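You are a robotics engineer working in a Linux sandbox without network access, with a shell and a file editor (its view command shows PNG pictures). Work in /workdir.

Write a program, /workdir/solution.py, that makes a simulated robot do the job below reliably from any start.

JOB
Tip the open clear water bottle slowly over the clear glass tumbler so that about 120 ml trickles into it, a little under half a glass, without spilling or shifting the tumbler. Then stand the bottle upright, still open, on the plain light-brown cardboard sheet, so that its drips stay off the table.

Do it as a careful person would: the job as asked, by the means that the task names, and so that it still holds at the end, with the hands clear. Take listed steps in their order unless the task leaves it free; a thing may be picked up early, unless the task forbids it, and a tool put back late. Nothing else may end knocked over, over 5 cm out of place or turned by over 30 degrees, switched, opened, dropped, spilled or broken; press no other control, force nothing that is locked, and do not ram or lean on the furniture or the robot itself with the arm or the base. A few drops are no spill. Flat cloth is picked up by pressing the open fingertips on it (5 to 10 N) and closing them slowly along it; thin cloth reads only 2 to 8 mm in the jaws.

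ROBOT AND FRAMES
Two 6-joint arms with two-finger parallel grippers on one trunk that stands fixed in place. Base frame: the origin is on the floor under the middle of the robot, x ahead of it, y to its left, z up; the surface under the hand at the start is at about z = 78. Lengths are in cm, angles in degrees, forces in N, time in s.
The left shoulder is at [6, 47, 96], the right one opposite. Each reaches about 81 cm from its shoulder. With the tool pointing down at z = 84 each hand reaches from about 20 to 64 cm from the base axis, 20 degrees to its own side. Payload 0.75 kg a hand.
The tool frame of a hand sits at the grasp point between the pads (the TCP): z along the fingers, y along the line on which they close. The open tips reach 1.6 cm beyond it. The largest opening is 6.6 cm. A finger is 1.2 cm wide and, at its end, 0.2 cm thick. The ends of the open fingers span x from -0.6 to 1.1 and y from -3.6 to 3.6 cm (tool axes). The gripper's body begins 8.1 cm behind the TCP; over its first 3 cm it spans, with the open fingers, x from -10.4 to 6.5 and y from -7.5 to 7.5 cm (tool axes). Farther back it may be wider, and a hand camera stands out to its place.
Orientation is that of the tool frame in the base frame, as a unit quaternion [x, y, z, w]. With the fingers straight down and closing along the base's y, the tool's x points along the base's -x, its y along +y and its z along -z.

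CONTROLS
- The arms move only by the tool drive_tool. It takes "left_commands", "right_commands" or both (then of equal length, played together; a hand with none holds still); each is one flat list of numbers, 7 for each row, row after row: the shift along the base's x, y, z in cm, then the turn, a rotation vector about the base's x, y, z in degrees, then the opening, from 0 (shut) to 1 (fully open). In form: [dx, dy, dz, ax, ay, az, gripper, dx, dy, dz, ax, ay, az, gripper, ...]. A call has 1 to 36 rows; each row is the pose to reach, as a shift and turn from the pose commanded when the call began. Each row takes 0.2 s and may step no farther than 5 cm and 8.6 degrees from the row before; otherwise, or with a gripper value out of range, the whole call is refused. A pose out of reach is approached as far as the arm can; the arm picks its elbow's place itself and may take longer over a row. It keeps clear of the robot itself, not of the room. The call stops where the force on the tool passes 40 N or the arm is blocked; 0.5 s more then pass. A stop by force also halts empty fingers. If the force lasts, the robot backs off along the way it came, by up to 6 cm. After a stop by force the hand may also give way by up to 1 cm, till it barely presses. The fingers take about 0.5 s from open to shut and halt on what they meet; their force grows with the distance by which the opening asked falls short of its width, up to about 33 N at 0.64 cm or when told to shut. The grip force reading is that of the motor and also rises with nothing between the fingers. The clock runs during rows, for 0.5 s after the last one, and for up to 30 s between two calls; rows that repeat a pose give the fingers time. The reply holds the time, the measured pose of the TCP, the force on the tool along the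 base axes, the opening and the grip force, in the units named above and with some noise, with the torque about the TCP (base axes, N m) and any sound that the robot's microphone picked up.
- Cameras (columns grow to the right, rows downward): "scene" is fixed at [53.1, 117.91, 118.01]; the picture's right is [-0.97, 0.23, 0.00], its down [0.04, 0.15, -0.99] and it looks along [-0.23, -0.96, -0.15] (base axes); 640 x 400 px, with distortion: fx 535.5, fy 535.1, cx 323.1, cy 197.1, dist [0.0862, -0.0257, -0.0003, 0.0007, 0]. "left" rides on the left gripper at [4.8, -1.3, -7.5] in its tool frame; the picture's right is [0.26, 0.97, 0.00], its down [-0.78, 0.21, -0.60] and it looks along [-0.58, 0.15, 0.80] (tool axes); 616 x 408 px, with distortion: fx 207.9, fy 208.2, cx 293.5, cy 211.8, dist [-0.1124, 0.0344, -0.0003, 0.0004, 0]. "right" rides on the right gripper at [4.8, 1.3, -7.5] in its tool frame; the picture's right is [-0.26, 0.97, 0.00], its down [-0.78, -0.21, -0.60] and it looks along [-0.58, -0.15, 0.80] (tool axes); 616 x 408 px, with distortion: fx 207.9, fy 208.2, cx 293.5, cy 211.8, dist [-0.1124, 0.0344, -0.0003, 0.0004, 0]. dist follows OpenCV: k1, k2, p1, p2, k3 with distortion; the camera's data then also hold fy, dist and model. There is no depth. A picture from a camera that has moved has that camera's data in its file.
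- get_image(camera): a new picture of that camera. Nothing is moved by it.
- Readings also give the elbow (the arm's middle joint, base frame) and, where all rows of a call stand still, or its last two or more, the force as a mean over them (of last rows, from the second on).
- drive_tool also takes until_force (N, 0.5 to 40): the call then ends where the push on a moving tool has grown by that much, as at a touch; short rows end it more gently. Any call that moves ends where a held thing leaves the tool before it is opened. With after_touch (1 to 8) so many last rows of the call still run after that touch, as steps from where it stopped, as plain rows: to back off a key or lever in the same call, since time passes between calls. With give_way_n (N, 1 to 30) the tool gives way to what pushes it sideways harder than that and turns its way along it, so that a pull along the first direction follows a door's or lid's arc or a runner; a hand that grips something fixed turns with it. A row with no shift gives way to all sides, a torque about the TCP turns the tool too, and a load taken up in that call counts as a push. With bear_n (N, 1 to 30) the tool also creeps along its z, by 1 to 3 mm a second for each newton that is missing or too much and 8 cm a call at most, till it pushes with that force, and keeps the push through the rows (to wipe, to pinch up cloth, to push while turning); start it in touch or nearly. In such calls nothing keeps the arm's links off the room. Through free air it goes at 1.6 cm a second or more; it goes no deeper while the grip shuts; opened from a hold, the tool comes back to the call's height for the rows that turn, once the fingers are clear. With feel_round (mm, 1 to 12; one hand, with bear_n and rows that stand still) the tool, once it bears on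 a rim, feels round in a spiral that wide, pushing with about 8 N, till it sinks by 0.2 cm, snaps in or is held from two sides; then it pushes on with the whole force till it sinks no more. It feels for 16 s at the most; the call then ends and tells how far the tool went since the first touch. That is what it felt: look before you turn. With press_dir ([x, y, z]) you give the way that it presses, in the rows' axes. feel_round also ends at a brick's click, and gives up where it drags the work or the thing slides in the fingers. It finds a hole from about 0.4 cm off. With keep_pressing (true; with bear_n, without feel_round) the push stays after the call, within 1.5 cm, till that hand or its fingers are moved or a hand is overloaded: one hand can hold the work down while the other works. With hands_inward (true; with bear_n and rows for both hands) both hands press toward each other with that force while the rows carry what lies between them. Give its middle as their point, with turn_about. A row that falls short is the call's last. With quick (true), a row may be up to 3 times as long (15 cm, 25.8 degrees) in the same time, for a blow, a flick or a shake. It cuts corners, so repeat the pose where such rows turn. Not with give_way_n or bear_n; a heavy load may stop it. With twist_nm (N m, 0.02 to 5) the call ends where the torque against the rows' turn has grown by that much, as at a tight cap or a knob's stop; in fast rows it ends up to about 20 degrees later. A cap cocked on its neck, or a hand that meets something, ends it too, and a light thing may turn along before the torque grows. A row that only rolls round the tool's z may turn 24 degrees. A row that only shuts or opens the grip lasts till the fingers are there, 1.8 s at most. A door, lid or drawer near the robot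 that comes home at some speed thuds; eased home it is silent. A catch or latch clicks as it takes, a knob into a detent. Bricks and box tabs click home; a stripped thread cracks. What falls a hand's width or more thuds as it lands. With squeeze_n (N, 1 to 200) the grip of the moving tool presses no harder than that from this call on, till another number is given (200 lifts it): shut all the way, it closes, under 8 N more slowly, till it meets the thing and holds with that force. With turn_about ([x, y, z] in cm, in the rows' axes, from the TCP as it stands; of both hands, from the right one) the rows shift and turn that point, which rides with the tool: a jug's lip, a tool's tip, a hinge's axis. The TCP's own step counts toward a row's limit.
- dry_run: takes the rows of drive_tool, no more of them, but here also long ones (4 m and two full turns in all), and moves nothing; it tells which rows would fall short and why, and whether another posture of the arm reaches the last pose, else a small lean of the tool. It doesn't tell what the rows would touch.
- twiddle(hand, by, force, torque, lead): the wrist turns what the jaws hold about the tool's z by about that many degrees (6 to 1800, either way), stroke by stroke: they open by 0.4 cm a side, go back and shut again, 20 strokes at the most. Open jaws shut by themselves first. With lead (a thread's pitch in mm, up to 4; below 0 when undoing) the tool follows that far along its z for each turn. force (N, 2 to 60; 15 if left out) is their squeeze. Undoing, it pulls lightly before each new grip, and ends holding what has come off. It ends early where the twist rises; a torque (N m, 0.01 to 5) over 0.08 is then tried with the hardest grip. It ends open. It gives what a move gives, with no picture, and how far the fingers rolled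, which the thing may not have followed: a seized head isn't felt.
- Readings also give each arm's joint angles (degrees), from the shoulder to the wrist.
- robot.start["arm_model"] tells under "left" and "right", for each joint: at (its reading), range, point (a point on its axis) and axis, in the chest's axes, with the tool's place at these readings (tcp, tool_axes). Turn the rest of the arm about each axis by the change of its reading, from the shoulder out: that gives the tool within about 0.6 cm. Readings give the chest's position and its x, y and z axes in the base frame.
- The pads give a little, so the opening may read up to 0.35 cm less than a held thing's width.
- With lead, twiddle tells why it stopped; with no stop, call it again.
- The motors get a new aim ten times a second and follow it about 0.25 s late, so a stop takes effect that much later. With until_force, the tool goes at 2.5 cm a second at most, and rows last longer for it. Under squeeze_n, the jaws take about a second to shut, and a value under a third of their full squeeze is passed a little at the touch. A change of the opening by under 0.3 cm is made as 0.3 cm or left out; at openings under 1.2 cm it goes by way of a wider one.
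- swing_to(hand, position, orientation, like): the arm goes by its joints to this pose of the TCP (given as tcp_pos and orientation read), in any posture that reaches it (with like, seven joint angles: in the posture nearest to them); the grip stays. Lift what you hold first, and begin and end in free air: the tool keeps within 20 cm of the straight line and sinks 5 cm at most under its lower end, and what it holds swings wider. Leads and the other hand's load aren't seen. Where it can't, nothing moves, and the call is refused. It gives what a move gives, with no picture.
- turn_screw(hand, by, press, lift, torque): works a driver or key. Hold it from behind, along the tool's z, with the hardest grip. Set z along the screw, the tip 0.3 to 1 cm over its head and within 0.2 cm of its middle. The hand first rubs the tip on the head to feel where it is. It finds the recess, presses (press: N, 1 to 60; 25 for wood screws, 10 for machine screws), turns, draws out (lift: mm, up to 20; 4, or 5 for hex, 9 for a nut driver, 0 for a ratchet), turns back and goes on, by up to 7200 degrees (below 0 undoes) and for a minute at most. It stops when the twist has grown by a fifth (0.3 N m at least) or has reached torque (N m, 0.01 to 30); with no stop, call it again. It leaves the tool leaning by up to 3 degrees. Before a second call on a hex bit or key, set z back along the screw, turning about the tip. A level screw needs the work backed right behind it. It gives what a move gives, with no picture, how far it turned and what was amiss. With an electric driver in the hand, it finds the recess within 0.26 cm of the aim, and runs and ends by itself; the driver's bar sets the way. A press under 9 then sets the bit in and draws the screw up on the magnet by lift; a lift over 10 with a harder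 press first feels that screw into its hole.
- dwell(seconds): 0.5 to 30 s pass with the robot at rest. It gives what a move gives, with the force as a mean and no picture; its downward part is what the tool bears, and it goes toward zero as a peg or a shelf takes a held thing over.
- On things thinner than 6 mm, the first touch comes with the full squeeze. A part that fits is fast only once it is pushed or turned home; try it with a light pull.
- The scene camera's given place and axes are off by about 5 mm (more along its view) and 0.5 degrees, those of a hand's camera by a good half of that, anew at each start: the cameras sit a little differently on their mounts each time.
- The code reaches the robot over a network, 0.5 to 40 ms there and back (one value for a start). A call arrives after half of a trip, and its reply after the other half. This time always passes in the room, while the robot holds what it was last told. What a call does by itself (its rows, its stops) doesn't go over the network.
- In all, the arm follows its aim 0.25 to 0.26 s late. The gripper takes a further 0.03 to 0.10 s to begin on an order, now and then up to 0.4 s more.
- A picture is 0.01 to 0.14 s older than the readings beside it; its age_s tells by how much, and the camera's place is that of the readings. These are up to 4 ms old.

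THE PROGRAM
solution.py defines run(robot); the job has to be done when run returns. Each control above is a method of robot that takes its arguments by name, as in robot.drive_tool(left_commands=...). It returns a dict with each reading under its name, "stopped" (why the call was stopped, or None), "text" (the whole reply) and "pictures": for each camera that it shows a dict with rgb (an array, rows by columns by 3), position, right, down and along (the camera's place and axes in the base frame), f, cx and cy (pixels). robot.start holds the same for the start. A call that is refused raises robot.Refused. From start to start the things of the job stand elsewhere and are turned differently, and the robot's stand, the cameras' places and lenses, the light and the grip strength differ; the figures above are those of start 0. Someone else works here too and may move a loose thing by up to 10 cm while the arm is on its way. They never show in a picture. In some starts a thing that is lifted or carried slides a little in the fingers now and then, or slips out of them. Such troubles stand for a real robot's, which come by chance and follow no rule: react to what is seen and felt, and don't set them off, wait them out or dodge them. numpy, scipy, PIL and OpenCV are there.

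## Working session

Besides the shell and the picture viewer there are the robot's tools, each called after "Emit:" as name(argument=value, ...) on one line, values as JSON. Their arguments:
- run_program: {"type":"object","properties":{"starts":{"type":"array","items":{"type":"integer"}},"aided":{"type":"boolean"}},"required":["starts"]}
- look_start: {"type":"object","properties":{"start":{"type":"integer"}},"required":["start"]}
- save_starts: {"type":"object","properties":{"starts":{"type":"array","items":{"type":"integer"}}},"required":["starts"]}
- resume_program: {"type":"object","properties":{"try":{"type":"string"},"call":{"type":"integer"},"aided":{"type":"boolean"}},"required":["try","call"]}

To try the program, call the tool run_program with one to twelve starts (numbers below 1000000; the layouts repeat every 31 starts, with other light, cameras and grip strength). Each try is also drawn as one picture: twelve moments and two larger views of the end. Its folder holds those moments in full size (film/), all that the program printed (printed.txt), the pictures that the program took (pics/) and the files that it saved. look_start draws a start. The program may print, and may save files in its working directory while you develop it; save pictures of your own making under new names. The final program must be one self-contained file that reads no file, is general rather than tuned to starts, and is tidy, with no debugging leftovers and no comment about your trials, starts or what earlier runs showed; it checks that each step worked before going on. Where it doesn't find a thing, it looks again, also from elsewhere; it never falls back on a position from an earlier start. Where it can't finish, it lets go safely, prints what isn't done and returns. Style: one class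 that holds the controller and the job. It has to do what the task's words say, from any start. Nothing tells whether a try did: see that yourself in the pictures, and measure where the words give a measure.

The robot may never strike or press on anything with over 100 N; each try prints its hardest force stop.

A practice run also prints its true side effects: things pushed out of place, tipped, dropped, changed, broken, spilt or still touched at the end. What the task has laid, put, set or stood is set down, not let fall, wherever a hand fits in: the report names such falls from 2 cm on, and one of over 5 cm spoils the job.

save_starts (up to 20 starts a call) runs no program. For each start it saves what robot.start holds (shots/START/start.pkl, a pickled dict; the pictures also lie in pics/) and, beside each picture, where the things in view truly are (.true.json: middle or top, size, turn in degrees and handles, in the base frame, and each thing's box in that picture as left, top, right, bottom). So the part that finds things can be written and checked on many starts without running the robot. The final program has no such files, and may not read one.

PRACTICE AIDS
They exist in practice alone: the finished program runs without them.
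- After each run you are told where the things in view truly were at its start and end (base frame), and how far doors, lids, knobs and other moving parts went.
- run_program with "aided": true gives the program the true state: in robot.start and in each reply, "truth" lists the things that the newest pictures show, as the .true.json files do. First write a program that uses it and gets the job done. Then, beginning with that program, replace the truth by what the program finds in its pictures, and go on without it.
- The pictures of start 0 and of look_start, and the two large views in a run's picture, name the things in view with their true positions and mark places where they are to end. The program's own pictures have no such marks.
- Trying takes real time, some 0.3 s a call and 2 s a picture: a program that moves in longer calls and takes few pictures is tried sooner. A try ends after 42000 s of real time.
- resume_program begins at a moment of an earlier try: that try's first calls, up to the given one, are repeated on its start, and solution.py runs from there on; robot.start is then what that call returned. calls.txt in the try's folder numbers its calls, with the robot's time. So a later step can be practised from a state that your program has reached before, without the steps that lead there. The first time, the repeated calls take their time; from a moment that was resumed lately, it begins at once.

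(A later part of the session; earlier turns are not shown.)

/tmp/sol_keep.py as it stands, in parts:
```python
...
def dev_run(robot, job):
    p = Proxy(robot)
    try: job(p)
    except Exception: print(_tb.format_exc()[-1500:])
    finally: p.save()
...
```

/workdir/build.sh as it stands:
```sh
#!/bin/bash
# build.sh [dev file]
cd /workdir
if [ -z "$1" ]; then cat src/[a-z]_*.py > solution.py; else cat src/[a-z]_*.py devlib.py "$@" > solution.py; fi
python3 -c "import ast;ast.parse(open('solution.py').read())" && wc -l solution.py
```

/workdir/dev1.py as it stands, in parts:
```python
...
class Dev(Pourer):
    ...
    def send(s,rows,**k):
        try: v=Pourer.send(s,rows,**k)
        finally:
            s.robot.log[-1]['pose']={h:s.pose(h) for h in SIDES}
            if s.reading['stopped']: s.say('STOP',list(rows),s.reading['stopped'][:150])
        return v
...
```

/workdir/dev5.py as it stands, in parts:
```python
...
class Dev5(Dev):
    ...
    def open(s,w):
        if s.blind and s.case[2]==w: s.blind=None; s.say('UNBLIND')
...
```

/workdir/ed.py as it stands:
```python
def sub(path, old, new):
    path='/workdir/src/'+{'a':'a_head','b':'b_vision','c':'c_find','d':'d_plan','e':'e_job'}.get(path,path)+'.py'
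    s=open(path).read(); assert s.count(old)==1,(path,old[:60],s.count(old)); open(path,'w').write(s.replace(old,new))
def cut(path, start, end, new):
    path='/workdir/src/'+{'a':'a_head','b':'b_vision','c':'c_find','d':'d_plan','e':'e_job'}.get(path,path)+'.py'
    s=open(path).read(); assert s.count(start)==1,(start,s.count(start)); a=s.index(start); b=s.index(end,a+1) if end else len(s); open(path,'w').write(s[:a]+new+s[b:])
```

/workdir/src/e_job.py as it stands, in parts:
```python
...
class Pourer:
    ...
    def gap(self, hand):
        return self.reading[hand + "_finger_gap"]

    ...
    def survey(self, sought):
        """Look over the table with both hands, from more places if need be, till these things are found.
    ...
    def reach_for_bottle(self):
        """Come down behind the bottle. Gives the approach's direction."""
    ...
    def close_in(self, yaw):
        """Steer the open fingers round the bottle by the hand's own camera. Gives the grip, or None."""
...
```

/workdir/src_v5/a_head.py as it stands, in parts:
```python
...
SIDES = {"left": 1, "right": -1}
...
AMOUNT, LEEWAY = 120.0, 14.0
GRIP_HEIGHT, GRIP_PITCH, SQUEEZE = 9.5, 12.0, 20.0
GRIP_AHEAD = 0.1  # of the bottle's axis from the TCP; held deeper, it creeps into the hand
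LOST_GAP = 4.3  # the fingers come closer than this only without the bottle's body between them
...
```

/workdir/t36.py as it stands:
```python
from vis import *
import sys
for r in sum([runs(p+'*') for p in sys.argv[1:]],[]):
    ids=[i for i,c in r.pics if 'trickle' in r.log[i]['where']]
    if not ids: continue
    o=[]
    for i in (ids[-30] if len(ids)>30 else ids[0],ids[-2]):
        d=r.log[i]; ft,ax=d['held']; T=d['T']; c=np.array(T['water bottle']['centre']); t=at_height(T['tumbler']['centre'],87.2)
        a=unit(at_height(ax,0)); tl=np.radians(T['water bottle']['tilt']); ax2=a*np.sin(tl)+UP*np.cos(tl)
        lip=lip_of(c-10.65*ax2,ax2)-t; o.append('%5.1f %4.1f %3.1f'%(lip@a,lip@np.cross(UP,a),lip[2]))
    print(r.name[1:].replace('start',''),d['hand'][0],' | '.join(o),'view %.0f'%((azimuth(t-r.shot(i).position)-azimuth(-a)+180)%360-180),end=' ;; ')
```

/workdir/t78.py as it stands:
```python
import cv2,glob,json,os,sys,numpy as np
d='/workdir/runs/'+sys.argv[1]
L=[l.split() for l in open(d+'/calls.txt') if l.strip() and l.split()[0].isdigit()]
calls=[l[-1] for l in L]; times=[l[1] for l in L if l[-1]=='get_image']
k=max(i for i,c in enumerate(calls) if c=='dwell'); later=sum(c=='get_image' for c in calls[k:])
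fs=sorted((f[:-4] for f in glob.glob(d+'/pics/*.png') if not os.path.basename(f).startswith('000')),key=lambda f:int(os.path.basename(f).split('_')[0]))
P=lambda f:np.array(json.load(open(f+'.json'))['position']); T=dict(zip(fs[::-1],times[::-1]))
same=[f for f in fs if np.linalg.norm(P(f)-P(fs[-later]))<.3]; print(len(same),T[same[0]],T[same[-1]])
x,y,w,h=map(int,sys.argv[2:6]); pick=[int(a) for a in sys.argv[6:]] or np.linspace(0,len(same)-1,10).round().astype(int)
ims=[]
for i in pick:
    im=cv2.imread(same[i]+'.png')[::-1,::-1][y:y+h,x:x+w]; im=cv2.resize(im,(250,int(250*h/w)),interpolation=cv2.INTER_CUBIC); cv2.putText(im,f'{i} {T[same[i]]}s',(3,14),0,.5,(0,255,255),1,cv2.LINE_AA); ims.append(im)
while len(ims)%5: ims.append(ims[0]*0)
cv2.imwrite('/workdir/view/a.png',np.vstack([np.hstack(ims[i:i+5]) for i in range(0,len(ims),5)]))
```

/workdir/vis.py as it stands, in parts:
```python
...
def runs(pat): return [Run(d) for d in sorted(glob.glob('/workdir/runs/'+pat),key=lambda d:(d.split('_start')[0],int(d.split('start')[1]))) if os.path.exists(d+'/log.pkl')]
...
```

View /workdir/view/a.png

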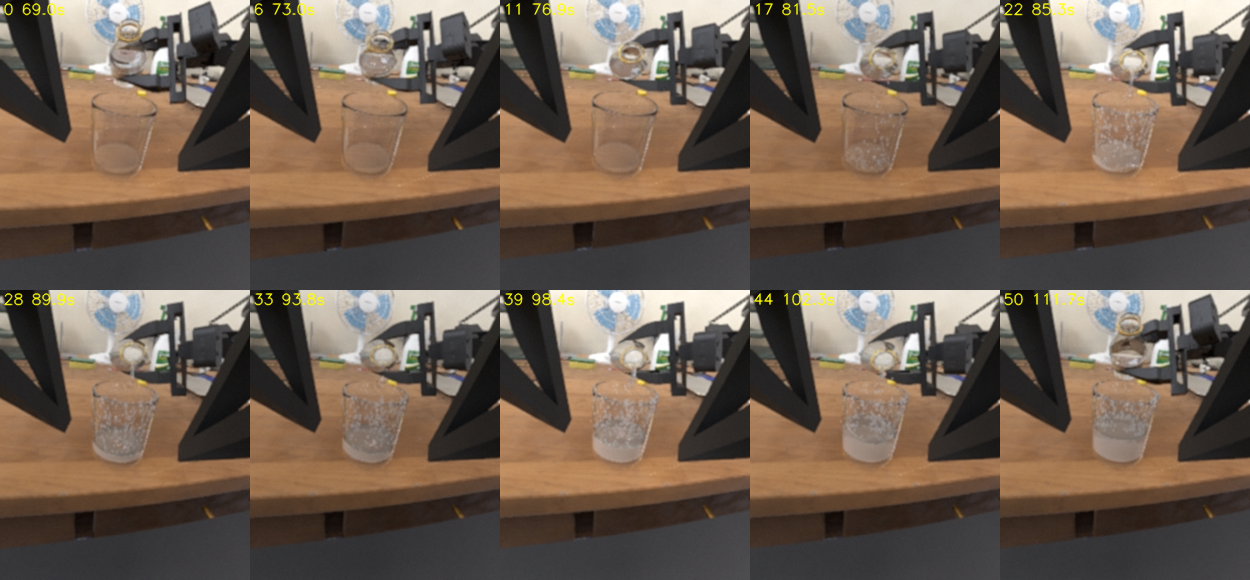

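```bash
cd /workdir && cat > t79.py <<'E'
import sys; sys.argv=[sys.argv[0],sys.argv[1],'0','0','100','100']
exec(open('/workdir/t78.py').read().split('x,y,w,h')[0])
def L(i): return cv2.imread(same[i]+'.png')[::-1,::-1]
box=(slice(95,335),slice(190,460))
a,b=L(3)[box],L(-1)[box]
df=np.uint8(np.clip(128+4*(cv2.GaussianBlur(b.astype(float),(0,0),.8)-cv2.GaussianBlur(a.astype(float),(0,0),.8)),0,255))
top=np.hstack([cv2.resize(i,None,fx=1.6,fy=1.6,interpolation=cv2.INTER_CUBIC) for i in(a,b,df)])
z=np.hstack([cv2.resize(L(i)[105:225,275:383],(324,360),interpolation=cv2.INTER_CUBIC) for i in(19,24,30,41)])
cv2.imwrite('/workdir/view/a.png',np.vstack([top,z]))
E
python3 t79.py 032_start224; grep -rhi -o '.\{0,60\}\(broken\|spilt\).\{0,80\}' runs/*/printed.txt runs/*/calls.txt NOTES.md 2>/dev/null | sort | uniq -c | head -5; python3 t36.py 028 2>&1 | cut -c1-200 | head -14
```

```text
51 69.0 111.7
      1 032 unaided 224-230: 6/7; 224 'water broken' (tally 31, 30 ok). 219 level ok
28_35 l  -1.0 -0.7 4.0 |  -0.9 -1.0 2.6 view 12 ;; 28_62 l  -0.8 -0.4 3.8 |  -0.9 -0.7 3.0 view 25 ;; 28_94 l  -0.9  0.0 4.0 |  -0.9 -0.5 2.7 view 17 ;; 28_127 r  -0.5 -0.1 3.7 |  -0.7  0.1 2.4 view 0
```

View /workdir/view/a.png

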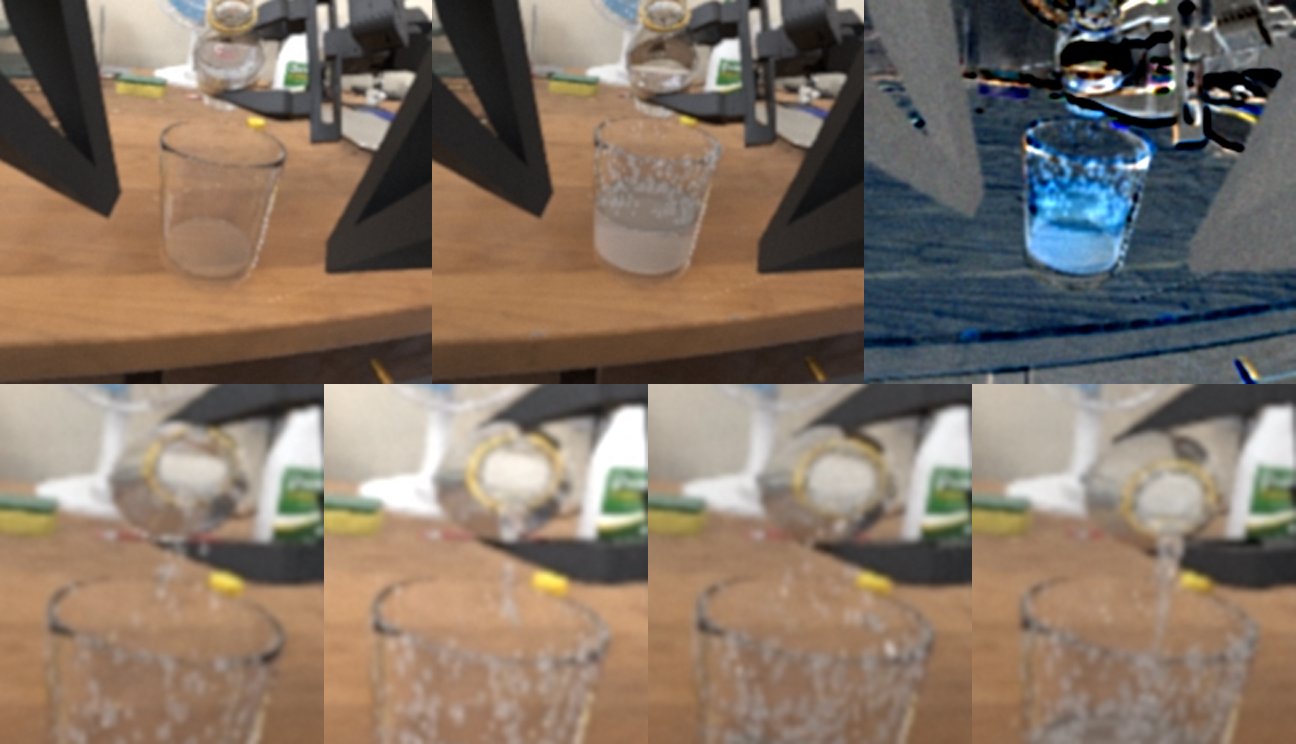

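```bash
cd /workdir && cp solution.py final_v5.py && printf 'def run(robot):\n    pass\n' > solution.py && awk '$2>=76 && $2<=125 && NR%6==0 || /dwell/' runs/032_start224/calls.txt | tr '\n' ';'
```

```text
90 77.7 s get_image;96 80.0 s get_image;102 82.3 s get_image;108 84.6 s get_image;114 86.9 s get_image;120 89.2 s get_image;126 91.5 s get_image;132 93.8 s get_image;138 96.1 s get_image;144 98.4 s get_image;150 100.7 s get_image;156 103.0 s get_image;162 105.4 s get_image;167 111.7 s dwell;168 111.7 s get_image;174 119.8 s drive_tool;
```

Emit:
resume_program(try="032_start224", call=168)

```text
start 224: the program ran to its end; ended at 112 s after 0 calls; force stops 0; side effects: water tipped; water broken; water is still touched; picture: runs/033_start224/film.png
truly, at the start (base frame, cm): water bottle middle [45.5, -3.4, 88.6], turned 151.0 degrees; tumbler middle [31.5, 9.0, 82.6], turned -51.0 degrees; packing board middle [36.4, -28.1, 78.1], turned -65.0 degrees; kitchen scale tare button middle [54.4, -32.5, 79.9], slid to -0.0 (shut 0.0, open 0.2); kitchen scale middle [63.0, -27.0, 78.9], turned -90.0 degrees; middle table drawer middle [44.8, -12.5, 65.7], slid to 0.0 (shut 0.0, open 33.0)
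truly, at the end (base frame, cm): water bottle middle [42.8, 6.3, 90.0], turned -145.0 degrees; tumbler middle [31.5, 9.0, 82.6], turned -51.0 degrees; packing board middle [36.4, -28.1, 78.1], turned -65.0 degrees; lid middle [63.0, -5.0, 78.6], turned -90.0 degrees; middle table drawer middle [44.8, -12.5, 65.7], slid to 0.0 (shut 0.0, open 33.0); poetry book cover middle [63.0, 31.6, 81.1], turned to -0.0 degrees (shut 0.0, open 180.0); book middle [63.0, 31.2, 79.5], turned -90.0 degrees; kitchen scale middle [63.0, -27.0, 78.9], turned -90.0 degrees; pencil middle [81.5, -4.0, 78.4], turned -81.0 degrees; sponge middle [82.5, 13.5, 79.6]; left table drawer middle [44.8, 39.5, 65.7], slid to 0.0 (shut 0.0, open 33.0); kitchen scale tare button middle [54.4, -32.5, 79.9], slid to -0.0 (shut 0.0, open 0.2); book label middle [78.2, 30.0, 78.0], turned -90.0 degrees
truly, parts that move: kitchen scale tare button slides from 0 (shut) to 2 (open) mm: -0 at the start, -0 to -0 on the way, -0 at the end; middle table drawer slides from 0 (shut) to 330 (open) mm: 0 at the start, 0 to 0 on the way, 0 at the end; poetry book cover turns from 0 (shut) to 180 (open) degrees: -0 at the start, -0 to -0 on the way, -0 at the end; spray bottle trigger turns from 0 (shut) to 20 (open) degrees: -0 at the start, -0 to -0 on the way, -0 at the end; left table drawer slides from 0 (shut) to 330 (open) mm: 0 at the start, 0 to 0 on the way, 0 at the end
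```

Emit:
resume_program(try="032_start224", call=114)

```text
start 224: the program ran to its end; ended at 87 s after 0 calls; force stops 0; side effects: water tipped; water broken; water is still touched; picture: runs/034_start224/film.png
truly, at the start (base frame, cm): water bottle middle [45.5, -3.4, 88.6], turned 151.0 degrees; tumbler middle [31.5, 9.0, 82.6], turned -51.0 degrees; packing board middle [36.4, -28.1, 78.1], turned -65.0 degrees; kitchen scale tare button middle [54.4, -32.5, 79.9], slid to -0.0 (shut 0.0, open 0.2); kitchen scale middle [63.0, -27.0, 78.9], turned -90.0 degrees; middle table drawer middle [44.8, -12.5, 65.7], slid to 0.0 (shut 0.0, open 33.0)
truly, at the end (base frame, cm): water bottle middle [42.7, 6.2, 89.9], turned -117.0 degrees; tumbler middle [31.5, 9.0, 82.6], turned -51.0 degrees; packing board middle [36.4, -28.1, 78.1], turned -65.0 degrees; lid middle [63.0, -5.0, 78.6], turned -90.0 degrees; middle table drawer middle [44.8, -12.5, 65.7], slid to 0.0 (shut 0.0, open 33.0); poetry book cover middle [63.0, 31.6, 81.1], turned to -0.0 degrees (shut 0.0, open 180.0); book middle [63.0, 31.2, 79.5], turned -90.0 degrees; kitchen scale middle [63.0, -27.0, 78.9], turned -90.0 degrees; pencil middle [81.5, -4.0, 78.4], turned -81.0 degrees; sponge middle [82.5, 13.5, 79.6]; kitchen scale tare button middle [54.4, -32.5, 79.9], slid to -0.0 (shut 0.0, open 0.2); left table drawer middle [44.8, 39.5, 65.7], slid to 0.0 (shut 0.0, open 33.0); book label middle [78.2, 30.0, 78.0], turned -90.0 degrees
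truly, parts that move: kitchen scale tare button slides from 0 (shut) to 2 (open) mm: -0 at the start, -0 to -0 on the way, -0 at the end; middle table drawer slides from 0 (shut) to 330 (open) mm: 0 at the start, 0 to 0 on the way, 0 at the end; poetry book cover turns from 0 (shut) to 180 (open) degrees: -0 at the start, -0 to -0 on the way, -0 at the end; spray bottle trigger turns from 0 (shut) to 20 (open) degrees: -0 at the start, -0 to -0 on the way, -0 at the end; left table drawer slides from 0 (shut) to 330 (open) mm: 0 at the start, 0 to 0 on the way, 0 at the end
```

```bash
cd /workdir; awk '$1>=24 && $1<=62' runs/032_start224/calls.txt | sed 's/ s / /; s/drive_tool/D/; s/get_image/I/' | tr '\n' ';'; cat > t80.py <<'E'
from vis import *
import sys
for pat in sys.argv[1:]:
  for r in runs(pat+'_start*'):
    F=[(d.get(h+'_gripper_force',0),d[h+'_finger_gap'],i,d['where'][1:3]) for i,d in enumerate(r.log) if 'left_finger_gap' in d for h in SIDES if 4<d[h+'_finger_gap']<6.2]
    if F: print(r.start,'first',F[0][:2],'med',np.median([f[0] for f in F]),'max',max(F)[0],end=' | ')
E
echo; python3 t80.py 028
```

```text
24 28.8 D;25 28.8 I;26 30.4 D;27 30.4 I;28 32.7 D;29 32.7 I;30 34.3 D;31 34.3 I;32 35.7 D;33 35.7 I;34 36.9 D;35 36.9 I;36 38.0 D;37 38.1 I;38 39.6 D;39 39.6 I;40 41.2 D;41 42.2 D;42 43.4 D;43 44.5 D;44 44.5 I;45 46.4 D;46 46.4 I;47 49.2 D;48 49.2 I;49 50.9 D;50 52.2 D;51 52.2 I;52 52.8 I;53 54.2 D;54 55.1 D;55 55.1 I;56 55.8 I;57 58.0 D;58 60.3 D;59 60.3 I;60 60.4 I;61 62.2 D;62 63.9 D;
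35 first (15.3, 5.63) med 16.3 max 17.5 | 62 first (15.1, 5.57) med 15.6 max 16.6 | 94 first (17.1, 5.59) med 18.3 max 19.6 | 127 first (18.2, 5.59) med 17.7 max 19.2 | 128 first (19.4, 5.59) med 18.7 max 19.5 | 130 first (18.4, 5.64) med 18.35 max 19.5 | 131 first (17.6, 5.67) med 18.2 max 19.5 | 137 first (19.9, 5.58) med 19.4 max 20.3 | 138 first (17.7, 5.49) med 17.65 max 18.5 | 139 first (18.9, 5.57) med 18.0 max 18.9 | 142 first (17.8, 5.6) med 18.0 max 19.2 | 143 first (14.6, 5.67) med 14.9 max 16.0 | 
```

```bash
cd /workdir && printf 'def run(robot):\n    r = robot.dwell(seconds=0.5)\n    print(r["right_finger_gap"], r["right_gripper_force"], r["right_tcp_pos"], r["right_wrist_force"])\n' > solution.py
```

```text
(no output)
```

Emit:
resume_program(try="032_start224", call=39)

```text
start 224: the program ran to its end; ended at 41 s after 1 calls; force stops 0; side effects: water broken; water is still touched; picture: runs/035_start224/film.png
truly, at the start (base frame, cm): water bottle middle [45.5, -3.4, 88.6], turned 151.0 degrees; tumbler middle [31.5, 9.0, 82.6], turned -51.0 degrees; packing board middle [36.4, -28.1, 78.1], turned -65.0 degrees; kitchen scale tare button middle [54.4, -32.5, 79.9], slid to -0.0 (shut 0.0, open 0.2); kitchen scale middle [63.0, -27.0, 78.9], turned -90.0 degrees; middle table drawer middle [44.8, -12.5, 65.7], slid to 0.0 (shut 0.0, open 33.0)
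truly, at the end (base frame, cm): water bottle middle [45.6, -3.4, 88.7], turned 151.0 degrees; tumbler middle [31.5, 9.0, 82.6], turned -51.0 degrees; packing board middle [36.4, -28.1, 78.1], turned -65.0 degrees; lid middle [63.0, -5.0, 78.6], turned -90.0 degrees; middle table drawer middle [44.8, -12.5, 65.7], slid to 0.0 (shut 0.0, open 33.0); kitchen scale middle [63.0, -27.0, 78.9], turned -90.0 degrees; kitchen scale tare button middle [54.4, -32.5, 79.9], slid to -0.0 (shut 0.0, open 0.2); pencil middle [81.5, -4.0, 78.4], turned -81.0 degrees; book middle [63.0, 31.2, 79.5], turned -90.0 degrees; poetry book cover middle [63.0, 31.6, 81.1], turned to -0.0 degrees (shut 0.0, open 180.0); spray bottle trigger middle [81.7, -16.6, 100.5], turned to -0.0 degrees (shut 0.0, open 20.0); spray bottle middle [83.0, -20.0, 91.5], turned -70.0 degrees; sponge middle [82.5, 13.5, 79.6]; index card middle [55.5, -45.0, 78.0], turned -85.0 degrees
truly, parts that move: kitchen scale tare button slides from 0 (shut) to 2 (open) mm: -0 at the start, -0 to -0 on the way, -0 at the end; middle table drawer slides from 0 (shut) to 330 (open) mm: 0 at the start, 0 to 0 on the way, 0 at the end; poetry book cover turns from 0 (shut) to 180 (open) degrees: -0 at the start, -0 to -0 on the way, -0 at the end; spray bottle trigger turns from 0 (shut) to 20 (open) degrees: -0 at the start, -0 to -0 on the way, -0 at the end
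5.05 21.8 [46.06, -4.35, 87.77] [-4.6, -4.5, 7.2]
```

```bash
cd /workdir && python3 - <<'E'
from vis import *
out=[]
for pat in('019','020','024','025','027','028','029'):
  for r in runs(pat+'_start*'):
    F=np.array([(d[h+'_gripper_force'],d[h+'_finger_gap']) for d in r.log if 'left_finger_gap' in d for h in SIDES if 4<d[h+'_finger_gap']<6.2])
    if len(F): out.append((round(np.median(F[:,0]),1),round(F[:,0].std(),1),F[0,1],r.start))
out.sort(); print(len(out),' '.join(f'{a}/{c}({d})' for a,b,c,d in out[:6]),'...',' '.join(f'{a}/{c}({d})' for a,b,c,d in out[-12:]),'sd',np.median([o[1] for o in out]))
E
cat > dev7.py <<'E'
# squeeze ramp on the standing bottle
def job(r):
    P=Dev(r); P.survey(["bottle","tumbler","sheet"]); P.hand,P.watcher=sorted(SIDES,key=P.effort)
    g=P.close_in(P.reach_for_bottle()); P.opening[P.hand]=0.0; h=P.hand
    for q in (10,13,16,18,20,22,24,26,28,31):
        P.send({h:np.zeros((4,6))},squeeze_n=q); F=[P.reading[h+'_gripper_force']]
        for _ in range(3): P.reading=r.dwell(seconds=0.5); F.append(P.reading[h+'_gripper_force'])
        print(f"{q}:{np.mean(F):.1f}/{P.gap(h):.2f}",end=' ')
        if P.gap(h)<5.15: break
def run(robot): dev_run(robot,job)
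E
./build.sh dev1.py dev7.py
```

```text
78 14.7/5.7(176) 14.9/5.67(143) 15.2/5.45(14) 15.5/5.58(175) 15.6/5.6(62) 15.6/5.32(20) ... 18.8/5.39(17) 18.8/5.35(8) 18.9/5.61(26) 18.9/5.64(98) 18.9/5.67(87) 19.0/5.44(2) 19.0/5.36(0) 19.0/5.67(102) 19.1/5.35(18) 19.4/5.58(137) 19.9/5.59(84) 20.6/5.57(93) sd 0.4
1701 solution.py
```

Emit:
run_program(starts=[224,137,143,130,62,139], aided=true)

```text
start 224: the program ran to its end; ended at 58 s after 57 calls; force stops 0; side effects: water broken; water is still touched; picture: runs/036_start224/film.png
truly, at the start (base frame, cm): water bottle middle [45.5, -3.4, 88.6], turned 151.0 degrees; tumbler middle [31.5, 9.0, 82.6], turned -51.0 degrees; packing board middle [36.4, -28.1, 78.1], turned -65.0 degrees; kitchen scale tare button middle [54.4, -32.5, 79.9], slid to -0.0 (shut 0.0, open 0.2); kitchen scale middle [63.0, -27.0, 78.9], turned -90.0 degrees; middle table drawer middle [44.8, -12.5, 65.7], slid to 0.0 (shut 0.0, open 33.0)
truly, at the end (base frame, cm): water bottle middle [45.7, -3.3, 88.7], turned 152.0 degrees; tumbler middle [31.5, 9.0, 82.6], turned -51.0 degrees; packing board middle [36.4, -28.1, 78.1], turned -65.0 degrees; lid middle [63.0, -5.0, 78.6], turned -90.0 degrees; middle table drawer middle [44.8, -12.5, 65.7], slid to 0.0 (shut 0.0, open 33.0); kitchen scale middle [63.0, -27.0, 78.9], turned -90.0 degrees; kitchen scale tare button middle [54.4, -32.5, 79.9], slid to -0.0 (shut 0.0, open 0.2); pencil middle [81.5, -4.0, 78.4], turned -81.0 degrees; book middle [63.0, 31.2, 79.5], turned -90.0 degrees; poetry book cover middle [63.0, 31.6, 81.1], turned to -0.0 degrees (shut 0.0, open 180.0); spray bottle trigger middle [81.7, -16.6, 100.5], turned to -0.0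 degrees (shut 0.0, open 20.0); spray bottle middle [83.0, -20.0, 91.5], turned -70.0 degrees; sponge middle [82.5, 13.5, 79.6]; index card middle [55.5, -45.0, 78.0], turned -85.0 degrees
truly, parts that move: kitchen scale tare button slides from 0 (shut) to 2 (open) mm: -0 at the start, -0 to -0 on the way, -0 at the end; middle table drawer slides from 0 (shut) to 330 (open) mm: 0 at the start, 0 to 0 on the way, 0 at the end; poetry book cover turns from 0 (shut) to 180 (open) degrees: -0 at the start, -0 to -0 on the way, -0 at the end; spray bottle trigger turns from 0 (shut) to 20 (open) degrees: -0 at the start, -0 to -0 on the way, -0 at the end
10:9.3/5.73 13:11.3/5.64 16:12.4/5.61 18:15.4/5.52 20:18.5/5.14

start 137: the program ran to its end; ended at 73 s after 71 calls; force stops 0; side effects: water is still touched; picture: runs/036_start137/film.png
truly, at the start (base frame, cm): water bottle middle [46.7, 13.7, 88.6], turned -20.0 degrees; tumbler middle [33.0, 11.9, 82.6], turned 0.0 degrees; packing board middle [35.0, -24.4, 78.1], turned 65.0 degrees; kitchen scale tare button middle [54.4, -27.5, 79.9], slid to -0.0 (shut 0.0, open 0.2)
truly, at the end (base frame, cm): water bottle middle [46.9, 13.5, 88.7], turned -20.0 degrees; tumbler middle [33.0, 11.9, 82.6], turned 0.0 degrees; packing board middle [35.0, -24.4, 78.1], turned 65.0 degrees; lid middle [63.0, 0.0, 78.6], turned -90.0 degrees; poetry book cover middle [63.0, 36.6, 81.1], turned to -0.0 degrees (shut 0.0, open 180.0); book middle [63.0, 36.2, 79.5], turned -90.0 degrees; middle table drawer middle [44.8, -7.5, 65.7], slid to 0.0 (shut 0.0, open 33.0); sponge middle [82.5, 18.5, 79.6]; left table drawer middle [44.8, 44.5, 65.7], slid to 0.0 (shut 0.0, open 33.0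); pencil middle [81.5, 1.0, 78.4], turned -81.0 degrees; kitchen scale middle [63.0, -22.0, 78.9], turned -90.0 degrees; kitchen scale tare button middle [54.4, -27.5, 79.9], slid to -0.0 (shut 0.0, open 0.2)
truly, parts that move: kitchen scale tare button slides from 0 (shut) to 2 (open) mm: -0 at the start, -0 to -0 on the way, -0 at the end; poetry book cover turns from 0 (shut) to 180 (open) degrees: -0 at the start, -0 to -0 on the way, -0 at the end; left table drawer slides from 0 (shut) to 330 (open) mm: 0 at the start, 0 to 0 on the way, 0 at the end; middle table drawer slides from 0 (shut) to 330 (open) mm: 0 at the start, 0 to 0 on the way, 0 at the end
10:9.2/5.79 13:11.4/5.73 16:15.1/5.67 18:15.0/5.67 20:19.4/5.58 22:19.4/5.58 24:19.5/5.58 26:19.3/5.58 28:19.3/5.58 31:19.6/5.58

start 143: the program ran to its end; ended at 75 s after 70 calls; force stops 0; side effects: water is still touched; picture: runs/036_start143/film.png
truly, at the start (base frame, cm): water bottle middle [45.2, 7.8, 88.6], turned 146.0 degrees; tumbler middle [37.7, 22.6, 82.6], turned 111.0 degrees; packing board middle [32.4, -10.6, 78.1], turned -166.0 degrees; kitchen scale tare button middle [49.4, -22.5, 79.9], slid to -0.0 (shut 0.0, open 0.2); lid middle [58.0, 5.0, 78.6], turned -90.0 degrees; kitchen scale middle [58.0, -17.0, 78.9], turned -90.0 degrees; middle table drawer middle [39.8, -2.5, 65.7], slid to 0.0 (shut 0.0, open 33.0)
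truly, at the end (base frame, cm): water bottle middle [45.4, 7.6, 88.7], turned 145.0 degrees; tumbler middle [37.7, 22.6, 82.6], turned 111.0 degrees; packing board middle [32.4, -10.6, 78.1], turned -166.0 degrees; lid middle [58.0, 5.0, 78.6], turned -90.0 degrees; middle table drawer middle [39.8, -2.5, 65.7], slid to 0.0 (shut 0.0, open 33.0); kitchen scale middle [58.0, -17.0, 78.9], turned -90.0 degrees; kitchen scale tare button middle [49.4, -22.5, 79.9], slid to -0.0 (shut 0.0, open 0.2); pencil middle [76.5, 6.0, 78.4], turned -81.0 degrees; sponge middle [77.5, 23.5, 79.6]; book middle [58.0, 41.2, 79.5], turned -90.0 degrees; poetry book cover middle [58.0, 41.7, 81.1], turned to -0.0 degrees (shut 0.0, open 180.0); spray bottle middle [78.0, -10.0, 91.5], turned -70.0 degrees; index card middle [50.5, -35.0, 78.0], turned -85.0 degrees
truly, parts that move: kitchen scale tare button slides from 0 (shut) to 2 (open) mm: -0 at the start, -0 to -0 on the way, -0 at the end; middle table drawer slides from 0 (shut) to 330 (open) mm: 0 at the start, 0 to 0 on the way, 0 at the end; poetry book cover turns from 0 (shut) to 180 (open) degrees: -0 at the start, -0 to -0 on the way, -0 at the end; spray bottle trigger turns from 0 (shut) to 20 (open) degrees: -0 at the start, -0 to -0 on the way, -0 at the end
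10:8.0/5.85 13:11.2/5.75 16:14.2/5.68 18:13.8/5.68 20:14.4/5.68 22:19.1/5.60 24:19.0/5.60 26:24.6/5.52 28:24.9/5.52 31:24.6/5.52

start 130: the program ran to its end; ended at 82 s after 77 calls; force stops 0; side effects: water broken; water is still touched; picture: runs/036_start130/film.png
truly, at the start (base frame, cm): water bottle middle [48.1, 5.4, 88.6], turned 148.0 degrees; tumbler middle [32.7, 15.3, 82.6], turned -173.0 degrees; packing board middle [35.6, -19.9, 78.1], turned -52.0 degrees; kitchen scale tare button middle [54.4, -22.5, 79.9], slid to -0.0 (shut 0.0, open 0.2)
truly, at the end (base frame, cm): water bottle middle [48.5, 5.8, 88.7], turned 140.0 degrees; tumbler middle [32.7, 15.3, 82.6], turned -173.0 degrees; packing board middle [35.6, -19.9, 78.1], turned -52.0 degrees; lid middle [63.0, 5.0, 78.6], turned -90.0 degrees; middle table drawer middle [44.8, -2.5, 65.7], slid to 0.0 (shut 0.0, open 33.0); kitchen scale middle [63.0, -17.0, 78.9], turned -90.0 degrees; kitchen scale tare button middle [54.4, -22.5, 79.9], slid to -0.0 (shut 0.0, open 0.2); pencil middle [81.5, 6.0, 78.4], turned -81.0 degrees; spray bottle trigger middle [81.7, -6.6, 100.5], turned to -0.0 degrees (shut 0.0, open 20.0); spray bottle middle [83.0, -10.0, 91.5], turned -70.0 degrees; book middle [63.0, 41.2, 79.5], turned -90.0 degrees; sponge middle [82.5, 23.5, 79.6]; poetry book cover middle [63.0, 41.7, 81.1], turned to -0.0 degrees (shut 0.0, open 180.0); index card middle [55.5, -35.0, 78.0], turned -85.0 degrees; index card middle [65.5, -34.5, 78.0], turned -93.0 degrees
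truly, parts that move: kitchen scale tare button slides from 0 (shut) to 2 (open) mm: -0 at the start, -0 to -0 on the way, -0 at the end; middle table drawer slides from 0 (shut) to 330 (open) mm: 0 at the start, 0 to 0 on the way, 0 at the end; spray bottle trigger turns from 0 (shut) to 20 (open) degrees: -0 at the start, -0 to -0 on the way, -0 at the end; poetry book cover turns from 0 (shut) to 180 (open) degrees: -0 at the start, -0 to -0 on the way, -0 at the end
10:8.4/5.85 13:10.9/5.78 16:14.1/5.70 18:15.5/5.68 20:18.4/5.63 22:18.1/5.63 24:18.1/5.63 26:20.9/5.46 28:22.4/5.34 31:27.3/4.95

start 62: the program ran to its end; ended at 72 s after 69 calls; force stops 0; side effects: water is still touched; picture: runs/036_start62/film.png
truly, at the start (base frame, cm): water bottle middle [46.4, 10.1, 88.6], turned -161.0 degrees; tumbler middle [34.4, 26.2, 82.6], turned 167.0 degrees; packing board middle [36.0, -23.8, 78.1], turned -129.0 degrees; kitchen scale tare button middle [54.4, -22.5, 79.9], slid to -0.0 (shut 0.0, open 0.2); middle table drawer middle [44.8, -2.5, 65.7], slid to 0.0 (shut 0.0, open 33.0)
truly, at the end (base frame, cm): water bottle middle [46.7, 9.9, 88.7], turned -161.0 degrees; tumbler middle [34.4, 26.2, 82.6], turned 167.0 degrees; packing board middle [36.0, -23.8, 78.1], turned -129.0 degrees; lid middle [63.0, 5.0, 78.6], turned -90.0 degrees; middle table drawer middle [44.8, -2.5, 65.7], slid to 0.0 (shut 0.0, open 33.0); kitchen scale middle [63.0, -17.0, 78.9], turned -90.0 degrees; kitchen scale tare button middle [54.4, -22.5, 79.9], slid to -0.0 (shut 0.0, open 0.2); pencil middle [81.5, 6.0, 78.4], turned -81.0 degrees; book middle [63.0, 41.2, 79.5], turned -90.0 degrees; poetry book cover middle [63.0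, 41.6, 81.1], turned to -0.0 degrees (shut 0.0, open 180.0); sponge middle [82.5, 23.5, 79.6]; spray bottle trigger middle [81.7, -6.6, 100.5], turned to -0.0 degrees (shut 0.0, open 20.0); spray bottle middle [83.0, -10.0, 91.5], turned -70.0 degrees
truly, parts that move: kitchen scale tare button slides from 0 (shut) to 2 (open) mm: -0 at the start, -0 to -0 on the way, -0 at the end; middle table drawer slides from 0 (shut) to 330 (open) mm: 0 at the start, 0 to 0 on the way, 0 at the end; poetry book cover turns from 0 (shut) to 180 (open) degrees: -0 at the start, -0 to -0 on the way, -0 at the end; left table drawer slides from 0 (shut) to 330 (open) mm: 0 at the start, 0 to 0 on the way, 0 at the end; spray bottle trigger turns from 0 (shut) to 20 (open) degrees: -0 at the start, -0 to -0 on the way, -0 at the end
10:8.0/5.79 13:11.8/5.70 16:14.9/5.60 18:14.7/5.60 20:15.0/5.60 22:19.5/5.50 24:20.1/5.50 26:24.0/5.38 28:23.8/5.38 31:23.8/5.38

start 139: the program ran to its end; ended at 70 s after 67 calls; force stops 0; side effects: water is still touched; picture: runs/036_start139/film.png
truly, at the start (base frame, cm): water bottle middle [42.5, -2.9, 88.6], turned 111.0 degrees; tumbler middle [36.8, 14.8, 82.6], turned -174.0 degrees; packing board middle [34.3, -23.6, 78.1], turned 67.0 degrees; kitchen scale tare button middle [54.4, -27.5, 79.9], slid to -0.0 (shut 0.0, open 0.2)
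truly, at the end (base frame, cm): water bottle middle [42.7, -2.8, 88.7], turned 110.0 degrees; tumbler middle [36.8, 14.8, 82.6], turned -174.0 degrees; packing board middle [34.3, -23.6, 78.1], turned 67.0 degrees; lid middle [63.0, 0.0, 78.6], turned -90.0 degrees; middle table drawer middle [44.8, -7.5, 65.7], slid to 0.0 (shut 0.0, open 33.0); kitchen scale tare button middle [54.4, -27.5, 79.9], slid to -0.0 (shut 0.0, open 0.2); kitchen scale middle [63.0, -22.0, 78.9], turned -90.0 degrees; pencil middle [81.5, 1.0, 78.4], turned -81.0 degrees; index card middle [55.5, -40.0, 78.0], turned -85.0 degrees; spray bottle middle [83.0, -15.0, 91.5], turned -70.0 degrees; index card middle [65.5, -39.5, 78.0], turned -93.0 degrees; book middle [63.0, 36.2, 79.5], turned -90.0 degrees; poetry book cover middle [63.0, 36.6, 81.1], turned to -0.0 degrees (shut 0.0, open 180.0)
truly, parts that move: kitchen scale tare button slides from 0 (shut) to 2 (open) mm: -0 at the start, -0 to -0 on the way, -0 at the end; middle table drawer slides from 0 (shut) to 330 (open) mm: 0 at the start, 0 to 0 on the way, 0 at the end; poetry book cover turns from 0 (shut) to 180 (open) degrees: -0 at the start, -0 to -0 on the way, -0 at the end
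10:8.6/5.76 13:11.0/5.70 16:13.9/5.63 18:15.8/5.60 20:18.3/5.54 22:18.1/5.54 24:17.7/5.54 26:23.4/5.44 28:23.2/5.44 31:27.6/5.06
```

```bash
cd /workdir
python3 - <<'E'
from ed import *
sub('a','GRIP_HEIGHT, GRIP_PITCH, SQUEEZE = 9.5, 12.0, 20.0\n','GRIP_HEIGHT, GRIP_PITCH = 9.5, 12.0\nSQUEEZE = 16.0  # N: a harder grip may dent the thin, open bottle\n')
E
./build.sh dev1.py
```

```text
1692 solution.py
```

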